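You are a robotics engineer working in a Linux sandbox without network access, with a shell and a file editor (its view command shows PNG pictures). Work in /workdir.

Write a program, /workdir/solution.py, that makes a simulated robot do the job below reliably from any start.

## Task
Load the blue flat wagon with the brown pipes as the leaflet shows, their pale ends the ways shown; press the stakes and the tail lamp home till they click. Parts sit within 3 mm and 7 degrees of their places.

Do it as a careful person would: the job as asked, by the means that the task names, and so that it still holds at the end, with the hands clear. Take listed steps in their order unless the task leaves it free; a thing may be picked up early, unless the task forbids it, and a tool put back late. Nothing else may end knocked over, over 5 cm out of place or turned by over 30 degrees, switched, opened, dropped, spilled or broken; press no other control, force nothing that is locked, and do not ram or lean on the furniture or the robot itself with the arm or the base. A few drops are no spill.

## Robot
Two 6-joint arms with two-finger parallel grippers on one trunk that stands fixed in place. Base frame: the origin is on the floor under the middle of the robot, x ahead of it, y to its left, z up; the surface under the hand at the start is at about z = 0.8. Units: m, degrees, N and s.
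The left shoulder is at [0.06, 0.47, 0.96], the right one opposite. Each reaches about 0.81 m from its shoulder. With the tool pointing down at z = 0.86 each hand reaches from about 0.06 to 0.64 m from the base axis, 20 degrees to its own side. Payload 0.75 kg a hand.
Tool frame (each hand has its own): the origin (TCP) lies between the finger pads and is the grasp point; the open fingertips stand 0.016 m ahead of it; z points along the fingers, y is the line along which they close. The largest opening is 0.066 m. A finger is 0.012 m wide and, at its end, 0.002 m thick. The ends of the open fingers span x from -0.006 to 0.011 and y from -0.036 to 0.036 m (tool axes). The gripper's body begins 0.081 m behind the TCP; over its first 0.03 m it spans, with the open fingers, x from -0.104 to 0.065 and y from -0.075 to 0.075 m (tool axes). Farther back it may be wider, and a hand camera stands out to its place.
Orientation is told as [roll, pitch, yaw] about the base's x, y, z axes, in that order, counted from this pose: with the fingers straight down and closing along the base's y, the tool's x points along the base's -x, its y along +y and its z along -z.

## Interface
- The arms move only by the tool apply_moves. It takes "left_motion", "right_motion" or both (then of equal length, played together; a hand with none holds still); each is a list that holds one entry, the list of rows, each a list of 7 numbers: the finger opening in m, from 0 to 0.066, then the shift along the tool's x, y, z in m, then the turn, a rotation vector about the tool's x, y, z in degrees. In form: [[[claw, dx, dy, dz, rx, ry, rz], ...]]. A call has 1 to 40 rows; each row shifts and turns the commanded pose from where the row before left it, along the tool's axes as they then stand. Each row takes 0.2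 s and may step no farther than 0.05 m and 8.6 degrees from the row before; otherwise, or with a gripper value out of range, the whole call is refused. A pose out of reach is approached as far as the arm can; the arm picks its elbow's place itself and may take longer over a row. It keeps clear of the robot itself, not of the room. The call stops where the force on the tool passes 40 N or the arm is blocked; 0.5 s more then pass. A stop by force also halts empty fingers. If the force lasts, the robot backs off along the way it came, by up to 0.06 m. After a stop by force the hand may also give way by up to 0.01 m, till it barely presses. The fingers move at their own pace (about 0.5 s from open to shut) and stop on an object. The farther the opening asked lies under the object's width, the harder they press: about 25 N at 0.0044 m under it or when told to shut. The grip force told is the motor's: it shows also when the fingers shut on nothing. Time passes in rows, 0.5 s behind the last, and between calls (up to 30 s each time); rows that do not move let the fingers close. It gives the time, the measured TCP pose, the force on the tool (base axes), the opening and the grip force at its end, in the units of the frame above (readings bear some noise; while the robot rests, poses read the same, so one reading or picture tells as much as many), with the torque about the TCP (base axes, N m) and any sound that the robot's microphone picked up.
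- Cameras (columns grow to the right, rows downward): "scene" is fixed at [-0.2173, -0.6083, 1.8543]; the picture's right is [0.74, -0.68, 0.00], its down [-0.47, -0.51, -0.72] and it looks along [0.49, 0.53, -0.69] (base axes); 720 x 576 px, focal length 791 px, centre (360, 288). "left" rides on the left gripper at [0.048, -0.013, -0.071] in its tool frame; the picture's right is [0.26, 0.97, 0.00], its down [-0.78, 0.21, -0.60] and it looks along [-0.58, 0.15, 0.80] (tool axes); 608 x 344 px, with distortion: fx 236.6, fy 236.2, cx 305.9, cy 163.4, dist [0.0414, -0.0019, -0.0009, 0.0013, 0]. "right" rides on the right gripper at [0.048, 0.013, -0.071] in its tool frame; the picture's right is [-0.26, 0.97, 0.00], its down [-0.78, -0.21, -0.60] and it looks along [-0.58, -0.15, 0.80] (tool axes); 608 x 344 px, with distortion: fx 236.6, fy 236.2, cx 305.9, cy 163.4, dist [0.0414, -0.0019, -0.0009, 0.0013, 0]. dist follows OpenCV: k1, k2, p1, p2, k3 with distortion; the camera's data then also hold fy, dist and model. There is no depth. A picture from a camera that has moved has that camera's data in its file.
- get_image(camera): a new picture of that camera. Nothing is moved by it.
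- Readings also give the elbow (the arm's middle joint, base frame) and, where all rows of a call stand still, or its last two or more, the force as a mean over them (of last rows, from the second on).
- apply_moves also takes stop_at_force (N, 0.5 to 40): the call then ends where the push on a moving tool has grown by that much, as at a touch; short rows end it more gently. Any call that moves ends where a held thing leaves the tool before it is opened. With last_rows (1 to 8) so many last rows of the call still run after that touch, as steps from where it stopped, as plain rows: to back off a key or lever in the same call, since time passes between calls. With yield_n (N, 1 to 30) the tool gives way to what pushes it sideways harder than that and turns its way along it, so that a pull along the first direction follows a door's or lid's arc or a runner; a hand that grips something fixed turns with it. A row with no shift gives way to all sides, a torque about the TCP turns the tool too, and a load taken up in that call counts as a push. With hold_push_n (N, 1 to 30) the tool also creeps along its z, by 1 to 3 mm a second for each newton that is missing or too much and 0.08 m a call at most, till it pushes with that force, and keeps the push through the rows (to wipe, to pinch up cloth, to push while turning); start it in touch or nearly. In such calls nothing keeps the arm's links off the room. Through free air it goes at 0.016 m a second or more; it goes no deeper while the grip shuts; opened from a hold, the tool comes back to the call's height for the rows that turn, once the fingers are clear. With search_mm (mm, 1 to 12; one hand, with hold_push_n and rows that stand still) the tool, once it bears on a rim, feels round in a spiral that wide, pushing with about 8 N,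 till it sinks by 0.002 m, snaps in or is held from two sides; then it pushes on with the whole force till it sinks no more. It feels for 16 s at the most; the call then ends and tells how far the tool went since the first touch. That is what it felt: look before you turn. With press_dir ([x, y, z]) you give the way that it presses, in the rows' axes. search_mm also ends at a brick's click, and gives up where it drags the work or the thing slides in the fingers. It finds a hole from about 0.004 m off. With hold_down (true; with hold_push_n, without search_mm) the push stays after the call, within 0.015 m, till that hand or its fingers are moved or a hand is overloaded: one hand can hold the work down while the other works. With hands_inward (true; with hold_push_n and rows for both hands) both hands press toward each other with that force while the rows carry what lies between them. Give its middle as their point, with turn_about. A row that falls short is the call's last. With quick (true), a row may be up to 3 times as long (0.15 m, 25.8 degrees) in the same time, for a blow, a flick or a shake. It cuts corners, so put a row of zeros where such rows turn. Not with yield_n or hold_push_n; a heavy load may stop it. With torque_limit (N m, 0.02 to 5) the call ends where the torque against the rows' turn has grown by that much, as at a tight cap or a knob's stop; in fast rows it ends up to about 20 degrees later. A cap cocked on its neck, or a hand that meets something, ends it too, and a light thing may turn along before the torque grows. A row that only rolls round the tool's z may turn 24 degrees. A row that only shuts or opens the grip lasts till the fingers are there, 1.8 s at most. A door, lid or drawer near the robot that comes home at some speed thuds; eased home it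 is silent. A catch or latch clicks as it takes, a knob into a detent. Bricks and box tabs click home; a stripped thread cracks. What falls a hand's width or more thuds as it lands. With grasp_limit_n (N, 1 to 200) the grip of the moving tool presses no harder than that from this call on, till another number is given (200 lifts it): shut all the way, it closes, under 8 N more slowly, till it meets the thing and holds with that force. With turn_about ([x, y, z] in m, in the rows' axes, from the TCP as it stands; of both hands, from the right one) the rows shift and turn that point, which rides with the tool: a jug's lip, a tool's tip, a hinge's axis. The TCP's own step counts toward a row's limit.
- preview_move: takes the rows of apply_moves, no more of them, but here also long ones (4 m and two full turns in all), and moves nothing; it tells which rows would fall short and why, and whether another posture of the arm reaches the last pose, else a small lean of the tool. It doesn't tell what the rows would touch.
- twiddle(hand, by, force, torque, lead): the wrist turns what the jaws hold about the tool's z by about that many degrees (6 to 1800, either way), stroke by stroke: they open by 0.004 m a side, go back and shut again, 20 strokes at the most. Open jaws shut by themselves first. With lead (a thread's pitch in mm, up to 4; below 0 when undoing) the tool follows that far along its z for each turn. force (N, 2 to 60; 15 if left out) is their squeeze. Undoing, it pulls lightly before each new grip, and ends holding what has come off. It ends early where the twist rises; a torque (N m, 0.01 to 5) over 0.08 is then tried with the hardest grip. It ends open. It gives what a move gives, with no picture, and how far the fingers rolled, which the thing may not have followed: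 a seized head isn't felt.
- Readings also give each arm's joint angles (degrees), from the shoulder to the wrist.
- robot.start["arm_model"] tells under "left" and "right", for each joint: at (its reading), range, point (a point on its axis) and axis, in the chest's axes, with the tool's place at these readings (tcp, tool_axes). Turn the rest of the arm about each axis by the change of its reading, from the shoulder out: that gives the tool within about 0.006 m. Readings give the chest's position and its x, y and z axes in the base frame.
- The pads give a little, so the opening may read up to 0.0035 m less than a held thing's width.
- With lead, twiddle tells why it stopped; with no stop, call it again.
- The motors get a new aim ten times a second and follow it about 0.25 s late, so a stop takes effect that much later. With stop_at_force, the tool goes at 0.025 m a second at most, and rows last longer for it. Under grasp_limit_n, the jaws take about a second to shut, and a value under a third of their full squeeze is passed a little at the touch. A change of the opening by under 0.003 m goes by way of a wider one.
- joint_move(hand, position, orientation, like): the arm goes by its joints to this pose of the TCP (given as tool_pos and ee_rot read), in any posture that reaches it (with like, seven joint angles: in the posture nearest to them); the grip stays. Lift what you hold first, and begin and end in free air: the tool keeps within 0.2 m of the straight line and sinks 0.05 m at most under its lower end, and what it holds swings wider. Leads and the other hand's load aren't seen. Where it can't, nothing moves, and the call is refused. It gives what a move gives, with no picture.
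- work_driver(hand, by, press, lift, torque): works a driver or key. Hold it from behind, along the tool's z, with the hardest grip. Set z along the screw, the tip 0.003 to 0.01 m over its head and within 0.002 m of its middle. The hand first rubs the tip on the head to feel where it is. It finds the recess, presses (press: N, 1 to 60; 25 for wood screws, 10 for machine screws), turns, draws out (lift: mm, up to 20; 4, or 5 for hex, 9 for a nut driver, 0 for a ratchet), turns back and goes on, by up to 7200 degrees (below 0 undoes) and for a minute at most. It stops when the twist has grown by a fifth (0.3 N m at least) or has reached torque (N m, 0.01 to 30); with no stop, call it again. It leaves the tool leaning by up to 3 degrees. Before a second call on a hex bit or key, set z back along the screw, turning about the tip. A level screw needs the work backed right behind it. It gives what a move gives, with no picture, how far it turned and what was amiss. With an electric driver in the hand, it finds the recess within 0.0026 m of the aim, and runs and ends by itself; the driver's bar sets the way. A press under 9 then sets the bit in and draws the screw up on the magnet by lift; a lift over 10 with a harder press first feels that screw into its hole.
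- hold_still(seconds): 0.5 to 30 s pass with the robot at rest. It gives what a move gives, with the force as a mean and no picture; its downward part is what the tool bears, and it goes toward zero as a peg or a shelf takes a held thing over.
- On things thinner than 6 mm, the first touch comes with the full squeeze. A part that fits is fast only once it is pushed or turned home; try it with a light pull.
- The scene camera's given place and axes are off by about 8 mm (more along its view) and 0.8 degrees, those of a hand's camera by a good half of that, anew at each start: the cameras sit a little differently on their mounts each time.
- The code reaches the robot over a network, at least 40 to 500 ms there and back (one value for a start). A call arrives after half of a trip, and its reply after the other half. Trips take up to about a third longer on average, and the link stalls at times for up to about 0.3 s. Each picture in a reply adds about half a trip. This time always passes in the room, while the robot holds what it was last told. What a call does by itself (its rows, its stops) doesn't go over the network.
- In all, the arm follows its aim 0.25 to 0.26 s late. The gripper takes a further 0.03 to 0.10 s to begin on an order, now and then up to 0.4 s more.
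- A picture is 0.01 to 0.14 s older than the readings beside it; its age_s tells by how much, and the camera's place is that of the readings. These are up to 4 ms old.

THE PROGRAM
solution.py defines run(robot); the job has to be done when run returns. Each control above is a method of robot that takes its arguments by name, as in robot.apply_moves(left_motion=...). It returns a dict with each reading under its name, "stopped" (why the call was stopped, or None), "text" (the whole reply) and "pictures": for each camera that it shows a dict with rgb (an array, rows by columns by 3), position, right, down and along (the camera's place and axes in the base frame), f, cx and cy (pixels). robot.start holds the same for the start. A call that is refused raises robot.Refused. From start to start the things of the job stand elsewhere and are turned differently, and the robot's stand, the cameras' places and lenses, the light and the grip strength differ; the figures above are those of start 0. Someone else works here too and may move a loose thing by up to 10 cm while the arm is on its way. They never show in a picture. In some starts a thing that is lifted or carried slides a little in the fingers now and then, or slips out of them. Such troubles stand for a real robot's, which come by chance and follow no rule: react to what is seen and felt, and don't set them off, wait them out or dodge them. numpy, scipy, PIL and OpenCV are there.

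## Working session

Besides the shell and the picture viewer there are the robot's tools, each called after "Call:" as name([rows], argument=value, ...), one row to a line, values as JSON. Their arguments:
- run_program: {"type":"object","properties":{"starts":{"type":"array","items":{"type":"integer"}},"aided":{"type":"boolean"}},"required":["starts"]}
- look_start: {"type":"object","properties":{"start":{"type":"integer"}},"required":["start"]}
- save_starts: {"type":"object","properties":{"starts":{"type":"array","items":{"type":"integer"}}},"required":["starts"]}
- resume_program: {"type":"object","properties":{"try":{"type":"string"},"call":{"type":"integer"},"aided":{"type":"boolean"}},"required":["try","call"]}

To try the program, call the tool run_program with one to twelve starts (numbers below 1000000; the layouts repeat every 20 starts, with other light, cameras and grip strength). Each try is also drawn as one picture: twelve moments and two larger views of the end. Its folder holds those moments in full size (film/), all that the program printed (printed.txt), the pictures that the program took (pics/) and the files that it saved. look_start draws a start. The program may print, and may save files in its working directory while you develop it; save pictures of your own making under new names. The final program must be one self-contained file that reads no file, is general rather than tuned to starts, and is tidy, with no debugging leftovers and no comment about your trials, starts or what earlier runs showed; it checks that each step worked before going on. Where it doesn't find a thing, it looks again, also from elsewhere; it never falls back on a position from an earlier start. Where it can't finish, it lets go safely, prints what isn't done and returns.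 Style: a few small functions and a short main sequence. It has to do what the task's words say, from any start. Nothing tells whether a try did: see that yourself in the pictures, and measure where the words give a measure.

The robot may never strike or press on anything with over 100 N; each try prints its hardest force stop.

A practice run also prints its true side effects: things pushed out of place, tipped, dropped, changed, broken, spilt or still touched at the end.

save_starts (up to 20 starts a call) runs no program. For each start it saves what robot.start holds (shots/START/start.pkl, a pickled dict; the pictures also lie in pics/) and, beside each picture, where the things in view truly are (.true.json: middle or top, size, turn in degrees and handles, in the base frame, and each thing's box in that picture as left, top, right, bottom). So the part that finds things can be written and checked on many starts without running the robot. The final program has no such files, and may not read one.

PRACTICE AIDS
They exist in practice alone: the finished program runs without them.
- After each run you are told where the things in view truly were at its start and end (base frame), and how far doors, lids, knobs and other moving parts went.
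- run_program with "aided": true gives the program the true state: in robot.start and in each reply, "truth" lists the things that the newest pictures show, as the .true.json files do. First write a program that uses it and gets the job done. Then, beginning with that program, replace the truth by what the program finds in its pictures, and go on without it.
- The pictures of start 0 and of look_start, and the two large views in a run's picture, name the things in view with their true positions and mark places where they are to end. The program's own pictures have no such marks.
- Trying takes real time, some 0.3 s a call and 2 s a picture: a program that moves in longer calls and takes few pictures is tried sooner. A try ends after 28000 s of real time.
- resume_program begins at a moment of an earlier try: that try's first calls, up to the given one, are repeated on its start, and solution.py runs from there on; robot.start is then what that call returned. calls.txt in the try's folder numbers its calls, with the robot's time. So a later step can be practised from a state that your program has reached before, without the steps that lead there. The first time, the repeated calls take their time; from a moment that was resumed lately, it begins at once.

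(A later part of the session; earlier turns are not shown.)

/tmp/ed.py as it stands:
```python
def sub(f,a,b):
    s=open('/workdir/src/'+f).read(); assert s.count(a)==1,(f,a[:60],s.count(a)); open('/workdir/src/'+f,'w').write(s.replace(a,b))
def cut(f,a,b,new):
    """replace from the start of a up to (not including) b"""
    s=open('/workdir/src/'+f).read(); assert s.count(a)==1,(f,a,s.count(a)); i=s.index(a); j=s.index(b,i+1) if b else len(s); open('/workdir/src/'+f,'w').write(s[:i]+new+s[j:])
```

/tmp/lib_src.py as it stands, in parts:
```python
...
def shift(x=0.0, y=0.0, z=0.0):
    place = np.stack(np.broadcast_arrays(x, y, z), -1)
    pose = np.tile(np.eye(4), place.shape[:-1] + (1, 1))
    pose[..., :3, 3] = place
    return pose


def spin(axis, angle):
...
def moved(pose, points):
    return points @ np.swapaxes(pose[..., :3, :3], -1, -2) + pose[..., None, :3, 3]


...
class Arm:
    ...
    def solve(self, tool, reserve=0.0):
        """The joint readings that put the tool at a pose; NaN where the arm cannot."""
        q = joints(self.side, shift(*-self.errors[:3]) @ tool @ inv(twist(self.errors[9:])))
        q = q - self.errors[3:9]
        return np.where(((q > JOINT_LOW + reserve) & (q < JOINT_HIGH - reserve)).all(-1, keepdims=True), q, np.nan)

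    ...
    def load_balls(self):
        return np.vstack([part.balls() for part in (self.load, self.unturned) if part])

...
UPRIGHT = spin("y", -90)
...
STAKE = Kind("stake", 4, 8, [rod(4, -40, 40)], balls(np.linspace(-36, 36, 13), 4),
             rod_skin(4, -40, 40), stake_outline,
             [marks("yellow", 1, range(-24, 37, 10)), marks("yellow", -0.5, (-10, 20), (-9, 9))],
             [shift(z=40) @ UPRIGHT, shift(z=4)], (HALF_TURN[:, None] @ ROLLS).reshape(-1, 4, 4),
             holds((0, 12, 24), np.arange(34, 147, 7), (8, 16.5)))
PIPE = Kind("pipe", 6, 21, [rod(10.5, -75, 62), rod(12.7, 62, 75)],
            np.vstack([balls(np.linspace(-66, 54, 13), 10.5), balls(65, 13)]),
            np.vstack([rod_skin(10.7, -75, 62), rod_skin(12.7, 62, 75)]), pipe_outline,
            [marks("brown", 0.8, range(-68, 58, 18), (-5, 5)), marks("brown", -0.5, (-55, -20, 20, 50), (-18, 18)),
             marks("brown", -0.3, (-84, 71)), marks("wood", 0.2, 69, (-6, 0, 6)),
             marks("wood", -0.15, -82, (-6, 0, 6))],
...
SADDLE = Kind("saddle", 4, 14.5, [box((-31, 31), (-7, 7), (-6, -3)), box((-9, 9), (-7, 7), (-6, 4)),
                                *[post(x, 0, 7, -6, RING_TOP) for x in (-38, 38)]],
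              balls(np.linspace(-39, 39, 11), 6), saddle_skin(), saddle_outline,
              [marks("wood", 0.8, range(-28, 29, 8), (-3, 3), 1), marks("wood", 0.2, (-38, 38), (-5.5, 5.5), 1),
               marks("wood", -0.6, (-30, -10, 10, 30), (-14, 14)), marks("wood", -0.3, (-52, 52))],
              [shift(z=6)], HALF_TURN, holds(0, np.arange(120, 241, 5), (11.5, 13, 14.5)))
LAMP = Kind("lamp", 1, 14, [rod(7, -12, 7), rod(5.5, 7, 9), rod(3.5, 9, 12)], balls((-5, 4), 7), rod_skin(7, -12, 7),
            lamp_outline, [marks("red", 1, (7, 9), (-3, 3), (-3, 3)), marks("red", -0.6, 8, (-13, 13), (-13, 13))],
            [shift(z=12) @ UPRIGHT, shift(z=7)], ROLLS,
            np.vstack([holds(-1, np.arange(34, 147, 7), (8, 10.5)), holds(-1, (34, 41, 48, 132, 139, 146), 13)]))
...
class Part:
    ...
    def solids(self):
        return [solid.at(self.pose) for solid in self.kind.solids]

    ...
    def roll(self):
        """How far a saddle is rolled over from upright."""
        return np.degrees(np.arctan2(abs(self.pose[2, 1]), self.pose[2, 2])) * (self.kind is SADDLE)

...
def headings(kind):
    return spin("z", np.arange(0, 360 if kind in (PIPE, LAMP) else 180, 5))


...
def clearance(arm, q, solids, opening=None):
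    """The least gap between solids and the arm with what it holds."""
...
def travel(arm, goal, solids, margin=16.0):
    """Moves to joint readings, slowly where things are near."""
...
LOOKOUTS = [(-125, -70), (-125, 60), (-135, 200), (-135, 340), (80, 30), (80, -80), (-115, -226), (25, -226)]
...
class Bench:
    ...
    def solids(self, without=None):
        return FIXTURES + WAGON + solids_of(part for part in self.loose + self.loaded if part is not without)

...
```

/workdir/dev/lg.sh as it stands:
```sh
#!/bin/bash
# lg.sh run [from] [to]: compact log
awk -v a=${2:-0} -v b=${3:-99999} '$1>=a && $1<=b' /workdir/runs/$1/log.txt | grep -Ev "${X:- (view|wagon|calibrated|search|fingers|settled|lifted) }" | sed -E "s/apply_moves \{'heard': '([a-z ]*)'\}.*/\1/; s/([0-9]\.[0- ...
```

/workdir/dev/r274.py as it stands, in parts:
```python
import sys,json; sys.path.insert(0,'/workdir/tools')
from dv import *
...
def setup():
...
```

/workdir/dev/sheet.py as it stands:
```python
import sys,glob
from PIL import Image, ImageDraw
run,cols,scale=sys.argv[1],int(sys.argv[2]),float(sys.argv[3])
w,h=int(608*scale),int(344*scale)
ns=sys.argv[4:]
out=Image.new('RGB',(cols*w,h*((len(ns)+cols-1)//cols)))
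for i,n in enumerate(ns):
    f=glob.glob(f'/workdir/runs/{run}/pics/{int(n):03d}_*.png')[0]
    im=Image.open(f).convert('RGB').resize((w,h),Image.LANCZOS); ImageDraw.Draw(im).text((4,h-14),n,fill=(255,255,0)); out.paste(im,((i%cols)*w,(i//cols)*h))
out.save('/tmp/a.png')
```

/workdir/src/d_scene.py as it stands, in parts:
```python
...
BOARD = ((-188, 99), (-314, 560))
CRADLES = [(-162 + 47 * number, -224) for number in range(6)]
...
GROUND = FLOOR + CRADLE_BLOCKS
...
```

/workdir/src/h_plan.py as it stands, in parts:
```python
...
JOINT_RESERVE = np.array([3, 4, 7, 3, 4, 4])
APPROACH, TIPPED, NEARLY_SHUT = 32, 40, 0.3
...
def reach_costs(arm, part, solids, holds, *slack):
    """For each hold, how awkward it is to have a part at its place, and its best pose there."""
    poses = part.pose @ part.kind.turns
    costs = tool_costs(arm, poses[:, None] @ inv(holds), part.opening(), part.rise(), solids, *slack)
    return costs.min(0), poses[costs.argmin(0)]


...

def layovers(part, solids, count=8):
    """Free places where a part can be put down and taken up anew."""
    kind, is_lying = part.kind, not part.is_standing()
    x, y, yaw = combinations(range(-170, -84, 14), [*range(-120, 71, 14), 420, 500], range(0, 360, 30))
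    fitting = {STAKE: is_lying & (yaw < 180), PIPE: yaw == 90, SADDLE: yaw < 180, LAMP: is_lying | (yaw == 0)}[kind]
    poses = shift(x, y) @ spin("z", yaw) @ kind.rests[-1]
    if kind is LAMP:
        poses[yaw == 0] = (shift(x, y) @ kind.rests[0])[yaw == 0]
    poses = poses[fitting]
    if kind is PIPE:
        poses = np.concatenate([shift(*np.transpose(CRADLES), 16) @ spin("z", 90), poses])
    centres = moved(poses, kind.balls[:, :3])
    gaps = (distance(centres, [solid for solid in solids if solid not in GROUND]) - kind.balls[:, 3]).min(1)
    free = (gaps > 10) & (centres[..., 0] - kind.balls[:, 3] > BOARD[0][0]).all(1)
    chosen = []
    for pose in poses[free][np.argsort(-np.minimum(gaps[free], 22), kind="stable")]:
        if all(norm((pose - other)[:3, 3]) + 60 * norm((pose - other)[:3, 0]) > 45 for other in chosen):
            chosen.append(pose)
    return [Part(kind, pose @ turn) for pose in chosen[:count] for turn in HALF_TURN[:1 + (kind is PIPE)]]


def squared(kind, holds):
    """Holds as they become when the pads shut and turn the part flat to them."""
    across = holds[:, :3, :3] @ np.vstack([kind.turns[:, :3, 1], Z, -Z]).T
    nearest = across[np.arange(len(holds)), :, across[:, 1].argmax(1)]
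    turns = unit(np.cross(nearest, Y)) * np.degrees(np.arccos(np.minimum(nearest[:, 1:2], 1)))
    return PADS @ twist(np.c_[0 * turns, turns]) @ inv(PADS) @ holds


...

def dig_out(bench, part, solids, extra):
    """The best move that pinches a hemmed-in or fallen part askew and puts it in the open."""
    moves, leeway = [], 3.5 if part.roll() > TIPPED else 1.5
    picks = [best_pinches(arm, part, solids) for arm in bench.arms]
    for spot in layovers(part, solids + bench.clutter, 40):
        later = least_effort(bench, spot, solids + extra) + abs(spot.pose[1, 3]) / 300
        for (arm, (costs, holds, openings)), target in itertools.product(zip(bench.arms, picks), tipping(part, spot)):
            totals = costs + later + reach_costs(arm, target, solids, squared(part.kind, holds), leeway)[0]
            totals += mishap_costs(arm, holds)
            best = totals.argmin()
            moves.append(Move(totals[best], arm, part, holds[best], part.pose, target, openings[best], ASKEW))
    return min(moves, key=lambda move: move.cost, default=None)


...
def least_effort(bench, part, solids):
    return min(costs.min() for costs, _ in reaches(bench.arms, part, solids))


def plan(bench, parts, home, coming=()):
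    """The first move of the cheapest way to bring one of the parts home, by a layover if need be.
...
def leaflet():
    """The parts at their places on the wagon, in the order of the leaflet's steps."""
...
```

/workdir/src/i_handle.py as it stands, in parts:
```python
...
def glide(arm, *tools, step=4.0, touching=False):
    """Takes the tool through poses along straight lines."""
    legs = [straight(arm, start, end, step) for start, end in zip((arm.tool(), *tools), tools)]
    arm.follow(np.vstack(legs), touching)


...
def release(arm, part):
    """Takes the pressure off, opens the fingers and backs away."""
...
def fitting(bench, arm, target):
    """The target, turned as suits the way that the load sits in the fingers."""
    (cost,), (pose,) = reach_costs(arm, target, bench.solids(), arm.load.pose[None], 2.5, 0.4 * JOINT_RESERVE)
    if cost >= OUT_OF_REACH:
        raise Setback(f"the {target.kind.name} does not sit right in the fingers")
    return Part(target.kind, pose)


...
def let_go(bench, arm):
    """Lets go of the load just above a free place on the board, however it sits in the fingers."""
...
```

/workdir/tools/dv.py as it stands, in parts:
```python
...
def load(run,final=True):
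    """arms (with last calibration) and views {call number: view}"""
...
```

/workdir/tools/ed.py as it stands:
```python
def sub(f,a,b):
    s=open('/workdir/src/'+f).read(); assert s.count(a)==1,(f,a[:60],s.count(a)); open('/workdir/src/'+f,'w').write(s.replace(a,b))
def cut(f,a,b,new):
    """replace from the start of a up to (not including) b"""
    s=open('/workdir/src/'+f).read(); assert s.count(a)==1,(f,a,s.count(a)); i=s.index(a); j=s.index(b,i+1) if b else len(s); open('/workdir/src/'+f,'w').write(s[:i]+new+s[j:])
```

Call:
resume_program(try="048_start274", call=131)

```text
start 274: the program ran to its end; ended at 606 s after 83 calls; force stops 0; side effects: pw saddle4 on the floor; picture: runs/049_start274/film.png
truly, at the start (base frame, m): brown pipe middle [0.28, -0.08, 0.83], turned -90.0 degrees; brown pipe middle [0.327, -0.08, 0.83], turned -90.0 degrees; wooden saddle middle [0.314, 0.178, 0.82], turned -90.0 degrees; wooden saddle middle [0.314, 0.13, 0.82], turned -90.0 degrees; brown pipe middle [0.374, -0.08, 0.83], turned -90.0 degrees; brown pipe middle [0.421, -0.08, 0.83], turned -90.0 degrees; wooden saddle middle [0.314, 0.082, 0.82], turned -90.0 degrees; wooden saddle middle [0.515, 0.053, 0.82], turned 28.0 degrees; brown pipe middle [0.468, -0.08, 0.83], turned -90.0 degrees; brown pipe middle [0.515, -0.08, 0.83], turned -90.0 degrees; yellow stake middle [0.3, 0.375, 0.854], turned -90.0 degrees; yellow stake middle [0.3, 0.329, 0.854], turned -90.0 degrees; yellow stake middle [0.3, 0.283, 0.854], turned -90.0 degrees; yellow stake middle [0.3, 0.237, 0.854], turned -90.0 degrees; red tail lamp middle [0.31, 0.514, 0.826], turned -108.0 degrees; blue flat wagon middle [0.442, 0.146, 0.855], turned -90.0 degrees
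truly, at the end (base frame, m): brown pipe middle [0.28, -0.08, 0.83], turned -90.0 degrees; brown pipe middle [0.327, -0.08, 0.83], turned -90.0 degrees; wooden saddle middle [0.314, 0.178, 0.82], turned -90.0 degrees; wooden saddle middle [0.314, 0.13, 0.82], turned -90.0 degrees; brown pipe middle [0.374, -0.08, 0.83], turned -90.0 degrees; brown pipe middle [0.421, -0.08, 0.83], turned -90.0 degrees; wooden saddle middle [0.314, 0.082, 0.82], turned -90.0 degrees; brown pipe middle [0.468, -0.08, 0.83], turned -90.0 degrees; brown pipe middle [0.515, -0.08, 0.83], turned -90.0 degrees; yellow stake middle [0.3, 0.375, 0.854], turned -90.0 degrees; yellow stake middle [0.3, 0.329, 0.854], turned -90.0 degrees; yellow stake middle [0.3, 0.283, 0.854], turned -90.0 degrees; yellow stake middle [0.3, 0.237, 0.854], turned -90.0 degrees; red tail lamp middle [0.31, 0.514, 0.826], turned -108.0 degrees; leaflet middle [0.443, 0.496, 0.947], turned -90.0 degrees; pipe loading board middle [0.397, 0.27, 0.831], turned -90.0 degrees
truly, parts that move: signal arm turns from 0 (shut) to 45 (open) degrees: -0 at the start, -0 to -0 on the way, -0 at the end; signal lever turns from 0 (shut) to 45 (open) degrees: -0 at the start, -0 to -0 on the way, -0 at the end; bucket knob turns from 0 (shut) to 90 (open) degrees: 0 at the start, 0 to 0 on the way, 0 at the end
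Setback: the saddle does not sit right in the fingers.
606 83 [(array([-128.,   33.,    6.]), 0), (array([-128.,  -15.,    6.]), 0), (array([-128.,  -63.,    6.]), 0)]
```

```bash
cd /workdir; X=" (wagon|calibrated|search|fingers|settled) " W=170 dev/lg.sh 049_start274 | head -60; ls runs/049_start274/pics | grep png | tr '\n' ' '
```

```text
4 view left [71.95 -65.73 230.47] [-.24 -.15 -.96]
6 view right [-217.18 -534.01 346.38] [.56 -.12 -.82]
8 view left [72.33 -65.09 227.7] [-.23 -.15 -.96]
10 view left [92.75 21.79 229.23] [-.31 -.11 -.94]
12 view left [9.19 -47.04 278.82] [-.31 -.14 -.94]
15 view right [82.24 -193.62 232.13] [-.25 .06 -.97]
15 rolls [90.01 36.11 34.61 124.83] [.56 .45 .44 .67]
15 found saddle [132.6 -27.73 -8.04] [-.09 1 0] 179.81 .94 .67 1
15 pinch left 33.84 21.92 [45.93 46.57 -9.07 -29.34 18.52] 27.28 47.54 24.39
15 pinch right 1000 0 [-30.06 -84.95 -0 65.03 16.88] 19.99 .11 24.05
15 plan saddle left askew 51.65 False [36.81 1.92 -10.52] [132.6 -27.73 -8.04] [-156 500 9.5] [.73 -.66 .17]
18 view left [-152.84 484.53 238.9] [.19 .29 -.94]
18 spot 0 222
21 view left [44.85 -81.34 126.17] [.55 .7 -.45]
21 first [.71 .99 -.06] .73 .59
23 view left [116.11 -28.3 219.31] [.02 .29 -.96]
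23 before saddle [-.3 .05 1.18] .72 1
30 came 3 [.57 .71 .46] [.63 .31 .07]
31 gripped 14 [1.31 -.93 -.35] [-.3 -1.3 1.3]
32 lifted 13.7 [.7 -.9 -1.5]
38 reply thud
39 SETBACK the saddle does not sit right in the fingers
41 view left [-155.25 469 228.29] [.33 .09 -.94]
43 view left [-141.15 355.49 230.02] [.3 -.16 -.94]
45 view left [-133.69 216.13 226.63] [.24 -.21 -.95]
47 view left [-75.75 149.57 229.97] [.11 -.28 -.95]
47 rolls [-39.62 -28.65 -15.69 -37.51] [.15 .11 .19 .16]
47 found saddle [-51.68 8.65 44.89] [.07 .99 -.13] 89.83 .45 .19 .79
47 rolls [-46.78 -27.89 -17.24 -41.46] [.11 .12 .2 .15]
47 propped saddle [-9.4 12.41 -1.76 -26.65 -7.33 -6.24] 10.2 -13.5
47 found saddle [-53.24 33.8 60.29] [-.01 .98 .21] 93.8 .4 .2 .79
49 view left [-126.69 76.28 230.25] [-0 -.35 -.94]
51 view left [61.53 96.65 230.46] [-.11 -.19 -.98]
53 view left [8.51 74.01 280.91] [-.18 -.3 -.94]
55 view left [81.12 47.21 230.29] [-.19 -.28 -.94]
57 view left [-111.48 -69.94 230.62] [-.29 -.18 -.94]
59 view left [-7.91 -45.82 281.56] [-.19 -.23 -.95]
61 view left [72.47 -67.54 230.69] [-.23 -.16 -.96]
63 view left [-57.55 -138.66 227.7] [-.34 -.01 -.94]
66 view right [82.16 -194.85 231.99] [-.25 .06 -.97]
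68 view right [-101.07 -218.88 230.17] [-.34 -.08 -.94]
70 view right [16.72 -242.34 229.07] [-.25 .06 -.97]
72 view right [-35.7 -301.74 227.06] [-.36 0 -.93]
74 view right [60.5 -306.72 229.28] [-.26 .06 -.96]
77 view left [-9.38 66.65 224.87] [.3 -.18 -.94]
79 view left [-8.81 -53.72 225.27] [.31 .1 -.95]
82 view right [126.01 -389.35 132.37] [-.38 .29 -.88]
160_left.png 161_left.png 162_right.png 164_left.png 166_right.png 168_left.png 170_left.png 172_left.png 176_right.png 180_left.png 183_left.png 185_left.png 205_left.png 207_left.png 209_left.png 211_left.png 214_left.png 216_left.png 218_left.png 220_left.png 222_left.png 224_left.png 226_left.png 228_left.png 232_right.png 234_right.png 236_right.png 238_right.png 240_right.png 244_left.png 246_left.png 249_right.png 
```

```bash
cd /workdir; tail -56 runs/049_start274/calls.txt | head -14; grep -n "thud" runs/049_start274/log.txt; sed -n '/^def let_go/,/^def check_spot/p' src/i_handle.py; grep -n "leeway" src/*.py; ls runs/049_start274/film
```

```text
159 461.9 s apply_moves
160 462.8 s apply_moves
161 463.6 s apply_moves
162 465.7 s apply_moves
163 467.4 s apply_moves
164 469.4 s apply_moves
165 478.7 s apply_moves
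166 482.6 s apply_moves
167 484.8 s apply_moves
168 485.7 s apply_moves
169 487.1 s apply_moves
170 489.6 s apply_moves
171 495.5 s apply_moves
172 495.7 s get_image
21:38 487 reply apply_moves {'heard': 'thud'} ['heard: thud']
def let_go(bench, arm):
    """Lets go of the load just above a free place on the board, however it sits in the fingers."""
    balls = np.vstack([arm.load_balls(), (3.5, 0, 10, 7)])
    spots = [spot.pose[:2, 3] for spot in layovers(Part(SADDLE, np.eye(4)), bench.solids() + bench.clutter)]
    places = shift(*np.transpose(spots or LOOKOUTS[:2]), 1 + (balls[:, 2] + balls[:, 3]).max())
    tools = (places[:, None] @ headings(PIPE)[::6] @ spin("y", 180)).reshape(-1, 4, 4)
    q = arm.solve(tools, JOINT_RESERVE)
    gaps = clearance(arm, np.nan_to_num(q), [solid for solid in bench.solids() if solid not in GROUND])
    tool = tools[np.where(np.isnan(q[:, 0]), -np.inf, gaps).argmax()]
    travel(arm, arm.solve(shift(z=30) @ tool), bench.solids())
    glide(arm, tool, touching=True)
    release(arm, arm.load)


def check_spot(bench, move):
src/h_plan.py:35:def tool_costs(arm, tools, openings, rise, solids, leeway=0.0, reserve=JOINT_RESERVE):
src/h_plan.py:49:        usable[usable] = gaps.min(1) > 0.3 - leeway
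src/h_plan.py:185:    moves, leeway = [], 3.5 if part.roll() > TIPPED else 1.5
src/h_plan.py:190:            totals = costs + later + reach_costs(arm, target, solids, squared(part.kind, holds), leeway)[0]
00_0s.png
01_24s.png
02_60s.png
03_85s.png
04_116s.png
05_147s.png
06_222s.png
07_283s.png
08_346s.png
09_411s.png
10_513s.png
11_606s.png
```

```bash
cd /workdir; python dev/sheet.py 049_start274 2 1 185 205
```

```text
(no output)
```

View /workdir/runs/049_start274/film.png

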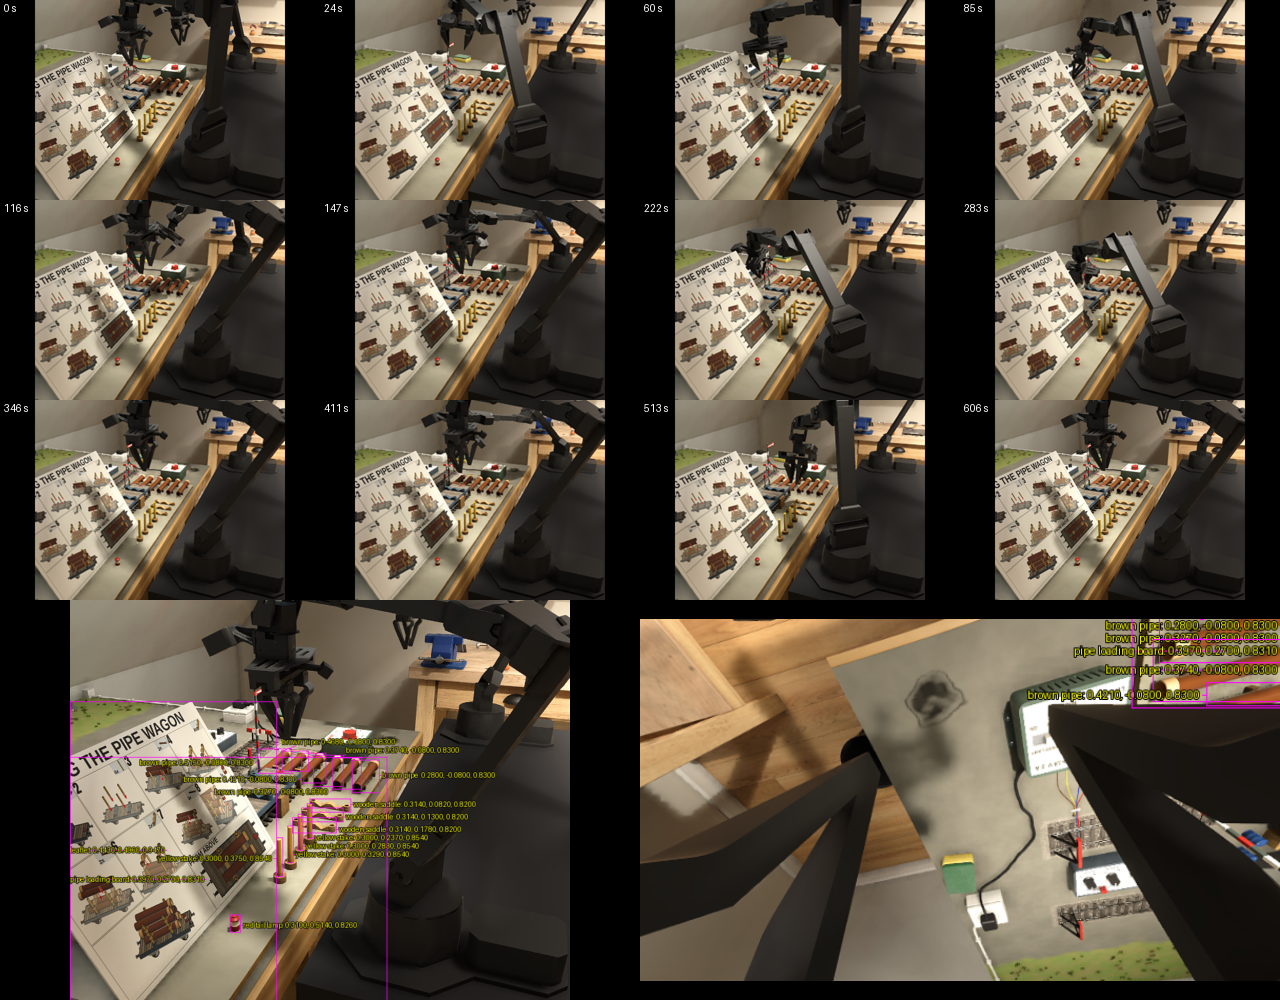

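```bash
cd /workdir; python - <<'E'
import sys
sys.path.insert(0,'/workdir/tools')
from ed import *
cut('i_handle.py','def let_go(bench, arm):','def check_spot','''def let_go(bench, arm):
    """Lets go of the load just above a free place on the board, however it sits in the fingers."""
    balls = np.vstack([arm.load_balls(), (3.5, 0, 10, 7)])
    spots = [spot.pose[:2, 3] for spot in layovers(Part(SADDLE, np.eye(4)), bench.solids() + bench.clutter, 40)]
    places = shift(*np.transpose(spots or LOOKOUTS[:2]), 1 + (balls[:, 2] + balls[:, 3]).max())
    tools = (places[:, None] @ headings(PIPE)[::6] @ spin("y", 180) @ shift(*-balls[:, :2].mean(0))).reshape(-1, 4, 4)
    q = arm.solve(tools, JOINT_RESERVE)
    gaps = clearance(arm, np.nan_to_num(q), [solid for solid in bench.solids() if solid not in GROUND])
    gaps = np.minimum(gaps, inset(moved(tools, balls[:, :3])) - 15)
    tool = tools[np.where(np.isnan(q[:, 0]), -np.inf, gaps).argmax()]
    travel(arm, arm.solve(shift(z=30) @ tool), bench.solids())
    glide(arm, tool, touching=True)
    release(arm, arm.load)


''')
sub('i_handle.py','''    (cost,), (pose,) = reach_costs(arm, target, bench.solids(), arm.load.pose[None], 2.5, 0.4 * JOINT_RESERVE)
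''','''    slack = leeway_for(target) + 1, 0.4 * JOINT_RESERVE
    (cost,), (pose,) = reach_costs(arm, target, bench.solids(), arm.load.pose[None], *slack)
''')
sub('h_plan.py','def layovers(part, solids, count=8):','''def inset(points):
    """How far points keep from the board's near edge, beyond which a part would fall to the floor."""
    return points[..., 0].min(-1) - BOARD[0][0]


def layovers(part, solids, count=8):''')
sub('h_plan.py','free = (gaps > 10) & (centres[..., 0] - kind.balls[:, 3] > BOARD[0][0]).all(1)','free = (gaps > 10) & (inset(centres - kind.balls[:, 3:] * X) > 0)')
sub('h_plan.py','def dig_out(bench, part, solids, extra):','''def leeway_for(part):
    """How much closer than usual the fingers may come to things where a part is put down askew."""
    return 3.5 if part.roll() > TIPPED else 1.5


def dig_out(bench, part, solids, extra):''')
sub('h_plan.py','''    moves, leeway = [], 3.5 if part.roll() > TIPPED else 1.5
''','''    moves, leeway = [], leeway_for(part)
''')
sub('h_plan.py','''        later = least_effort(bench, spot, solids + extra) + abs(spot.pose[1, 3]) / 300
''','''        later = least_effort(bench, spot, solids + extra) + abs(spot.pose[1, 3]) / 300
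        later += (part.roll() > TIPPED) * max(28 - inset(spot.balls()), 0) / 3
''')
E
sed -n '/^def tipping/,/^def least_effort/p' src/h_plan.py
cat > dev/r274c.py <<'E'
from r274 import *
import dv
dv.note=lambda k,*a: print(k,*[np.round(x,2) if isinstance(x,(float,np.ndarray,list)) else x for x in a]) if k in('pinch','plan') else None
b=setup(); L,R=b.arms
others=[Part(SADDLE,shift(-128,y,6)) for y in(33,-15,-63)]+[Part(PIPE,shift(x,y-1,16)@spin('z',-90)) for x,y in CRADLES]+[Part(STAKE,shift(-142,92+46*i,40)@UPRIGHT) for i in range(4)]+[Part(LAMP,shift(-132,369,12)@UPRIGHT)]
p=Part(SADDLE,shift(132.6,-27.7,-8)@spin('z',95)@spin('x',180)); b.loose=others+[p]
print([ (s.pose[:2,3].round().tolist(),round(inset(s.balls()))) for s in layovers(p,b.solids(p),40)])
steps=leaflet()
for k in range(2):
    m=plan(b,[p],steps[11],steps[:11]); print(m.cost,m.target.roll(),inset(m.target.balls()))
b.loose=others; L.load=Part(SADDLE,squared(SADDLE,m.hold[None])[0]); L.opening=0; L.width=14
dv.travel=lambda *a,**k:None; dv.release=lambda *a:None
dv.glide=lambda arm,t,**k: print('let go',moved(t,arm.load.balls()[[0,5,-1],:3]))
let_go(b,L); print(fitting(b,L,m.target).pose[:3,3])
E
cd dev; time python r274c.py
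```

```text
def tipping(part, spot):
    """How a part is put on a spot: a saddle on its side or back goes on its edge, to fall a quarter turn."""
    if part.roll() < TIPPED:
        return [spot]
    roll, rise = (43, 3) if part.roll() < 135 else (125, 3.5)
    return [Part(SADDLE, shift(z=rise) @ spot.pose @ spin("x", way * roll)) for way in (-1, 1)]


def least_effort(bench, part, solids):
[([-170.0, 420.0], 18), ([-170.0, 500.0], 18), ([-156.0, 420.0], 12), ([-156.0, 500.0], 12), ([-156.0, 500.0], 12), ([-142.0, -120.0], 7), ([-100.0, -106.0], 54), ([-142.0, 62.0], 7), ([-100.0, -92.0], 49), ([-114.0, 500.0], 74), ([-142.0, -106.0], 12), ([-86.0, -106.0], 68), ([-86.0, 62.0], 68)]
pinch left 33.13 23.61 [ 47.99  44.94  -7.39 -31.49  19.32] 27.26 49.5 25.34
pinch right 1000.0 0.0 [-27.64  94.68   0.   -59.71  19.22] 19.97 0.32 24.01
plan saddle left plain 1001.26 True [-0.31  0.    3.49] [132.6 -27.7  -8. ] [  0.   42.  110.7] [-0.  1. -0.]
Traceback (most recent call last):
  File "/workdir/dev/r274c.py", line 10, in <module>
    m=plan(b,[p],steps[11],steps[:11]); print(m.cost,m.target.roll(),inset(m.target.balls()))
  File "/tmp/lib_src.py", line 1531, in plan
    raise Setback(f"no {kind.name} can be brought to its place")
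dv.Setback: no saddle can be brought to its place

real	0m8.623s
user	0m8.276s
sys	0m1.078s
```

```bash
cd /workdir && cp old/solution_048_final.py solution.py && wc solution.py && ls src old | head -80 && ls -d runs/* 2>/dev/null | tail -5; ls
```

```text
 2036 12799 98937 solution.py
old:
e4.py
e5.py
e6.py
exp
solution_036_dev.py
solution_046_dev.py
solution_047_dev.py
solution_048_final.py
src_013
src_018
src_025
src_027
src_036
src_047
src_048
src_1224a

src:
a_geometry.py
b_vision.py
c_arm.py
d_scene.py
e_parts.py
f_motion.py
g_bench.py
h_plan.py
i_handle.py
j_main.py
x_dev.py
y_off.py
runs/048_start280
runs/048_start286
runs/048_start288
runs/048_start293
runs/049_start274
__pycache__
build.sh
dev
old
pics
runs
shots
solution.py
src
start0
tools
```

```bash
cd /workdir && diff -r old/src_048 src | head -300; ls runs/048_start273 runs/048_start273/film; ls runs/048_start273/pics | tail -8
```

```text
diff -r old/src_048/d_scene.py src/d_scene.py
3c3
< BOARD_HEIGHT = 814.0
---
> BOARD_HEIGHT, TABLE = 814.0, -14.0
15,16c15,18
< GROUND = [box((-230, 900), (-900, 900), (-100, 0)),
<           *[box((x - 13, x + 13), (y + d - 4, y + d + 4), (0, 10)) for x, y in CRADLES for d in (-42, 42)]]
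---
> FLOOR = [box((-230, 99), (-900, 900), (-100, 0)), box((99, 900), (-900, 900), (-100, TABLE)),
>          box((148, 260), (-900, 900), (-100, 0))]  # the board, the table behind it and the track on that
> CRADLE_BLOCKS = [box((x - 13, x + 13), (y + d - 4, y + d + 4), (0, 10)) for x, y in CRADLES for d in (-42, 42)]
> GROUND = FLOOR + CRADLE_BLOCKS
21c23
<             box((100, 128), (-240, -162), (0, 6)), box((108, 138), (-222, -156), (0, 66)),
---
>             box((100, 128), (-240, -162), (TABLE, 6)), box((108, 138), (-222, -156), (0, 66)),
23a26,31
> 
> 
> def floor_level(x):
>     return TABLE * (x > BOARD[0][1] + 3)
> 
> 
25a34
> GRID[..., 2] = floor_level(GRID[..., 0])
diff -r old/src_048/e_parts.py src/e_parts.py
275c275
<     return poses[(height > radius + 3) & (abs(slope) < 1.2)]
---
>     return poses[(height > floor_level(poses[:, 0, 3]) + radius + 3) & (abs(slope) < 1.2)]
279c279
<     """Poses in which a part rests on the board or in a cradle, wherever its colour shows."""
---
>     """Poses in which a part rests on the board, the table or a cradle, wherever its colour shows."""
diff -r old/src_048/h_plan.py src/h_plan.py
85a86,90
> def inset(points):
>     """How far points keep from the board's near edge, beyond which a part would fall to the floor."""
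>     return points[..., 0].min(-1) - BOARD[0][0]
> 
> 
99c104
<     free = (gaps > 10) & (centres[..., 0] - kind.balls[:, 3] > BOARD[0][0]).all(1)
---
>     free = (gaps > 10) & (inset(centres - kind.balls[:, 3:] * X) > 0)
131c136
<     tips = (moved(tools, np.array([(3.6, 0, 16)]))[:, 0, 2]
---
>     tips = (moved(tools, np.array([(3.6, 0, 16)]))[:, 0, 2] - floor_level(part.pose[0, 3])
152c157
<     grazed = {GROUND[0]: GROUND[0].at(shift(z=-4)), LEAFLET: LEAFLET.at(shift(y=7))}
---
>     grazed = {LEAFLET: LEAFLET.at(shift(y=7)), **{solid: solid.at(shift(z=-4)) for solid in FLOOR}}
182a188,192
> def leeway_for(part):
>     """How much closer than usual the fingers may come to things where a part is put down askew."""
>     return 3.5 if part.roll() > TIPPED else 1.5
> 
> 
185c195
<     moves, leeway = [], 3.5 if part.roll() > TIPPED else 1.5
---
>     moves, leeway = [], leeway_for(part)
188a199
>         later += (part.roll() > TIPPED) * max(28 - inset(spot.balls()), 0) / 3
217c228
<     gaps = (distance(balls[..., :3], [solid for solid in solids if solid is not GROUND[0]]) - balls[..., 3]).min(1)
---
>     gaps = (distance(balls[..., :3], [solid for solid in solids if solid not in FLOOR]) - balls[..., 3]).min(1)
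239c250
<     if part.kind not in (PIPE, SADDLE) or part.roll() > TIPPED or part.pose[2, 3] > 14:
---
>     if part.kind not in (PIPE, SADDLE) or part.roll() > TIPPED or not 0 < part.pose[2, 3] < 14:
diff -r old/src_048/i_handle.py src/i_handle.py
203c203,204
<     (cost,), (pose,) = reach_costs(arm, target, bench.solids(), arm.load.pose[None], 2.5, 0.4 * JOINT_RESERVE)
---
>     slack = leeway_for(target) + 1, 0.4 * JOINT_RESERVE
>     (cost,), (pose,) = reach_costs(arm, target, bench.solids(), arm.load.pose[None], *slack)
314c315
<     spots = [spot.pose[:2, 3] for spot in layovers(Part(SADDLE, np.eye(4)), bench.solids() + bench.clutter)]
---
>     spots = [spot.pose[:2, 3] for spot in layovers(Part(SADDLE, np.eye(4)), bench.solids() + bench.clutter, 40)]
316c317
<     tools = (places[:, None] @ headings(PIPE)[::6] @ spin("y", 180)).reshape(-1, 4, 4)
---
>     tools = (places[:, None] @ headings(PIPE)[::6] @ spin("y", 180) @ shift(*-balls[:, :2].mean(0))).reshape(-1, 4, 4)
318a320
>     gaps = np.minimum(gaps, inset(moved(tools, balls[:, :3])) - 15)
330c332
<     names = ["brown", "yellow", "red"] + ["wood"] * int(distance(points, GROUND[1:]).min() > 5)
---
>     names = ["brown", "yellow", "red"] + ["wood"] * int(distance(points, CRADLE_BLOCKS).min() > 5)
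Only in src: y_off.py
runs/048_start273:
calls.txt
film
film.png
pics
printed.txt
solution.py

runs/048_start273/film:
00_0s.png
01_34s.png
02_89s.png
03_128s.png
04_194s.png
05_291s.png
06_361s.png
07_516s.png
08_638s.png
09_788s.png
10_1084s.png
11_1168s.png
530_right.json
530_right.png
532_right.json
532_right.png
540_right.json
540_right.png
542_right.json
542_right.png
```

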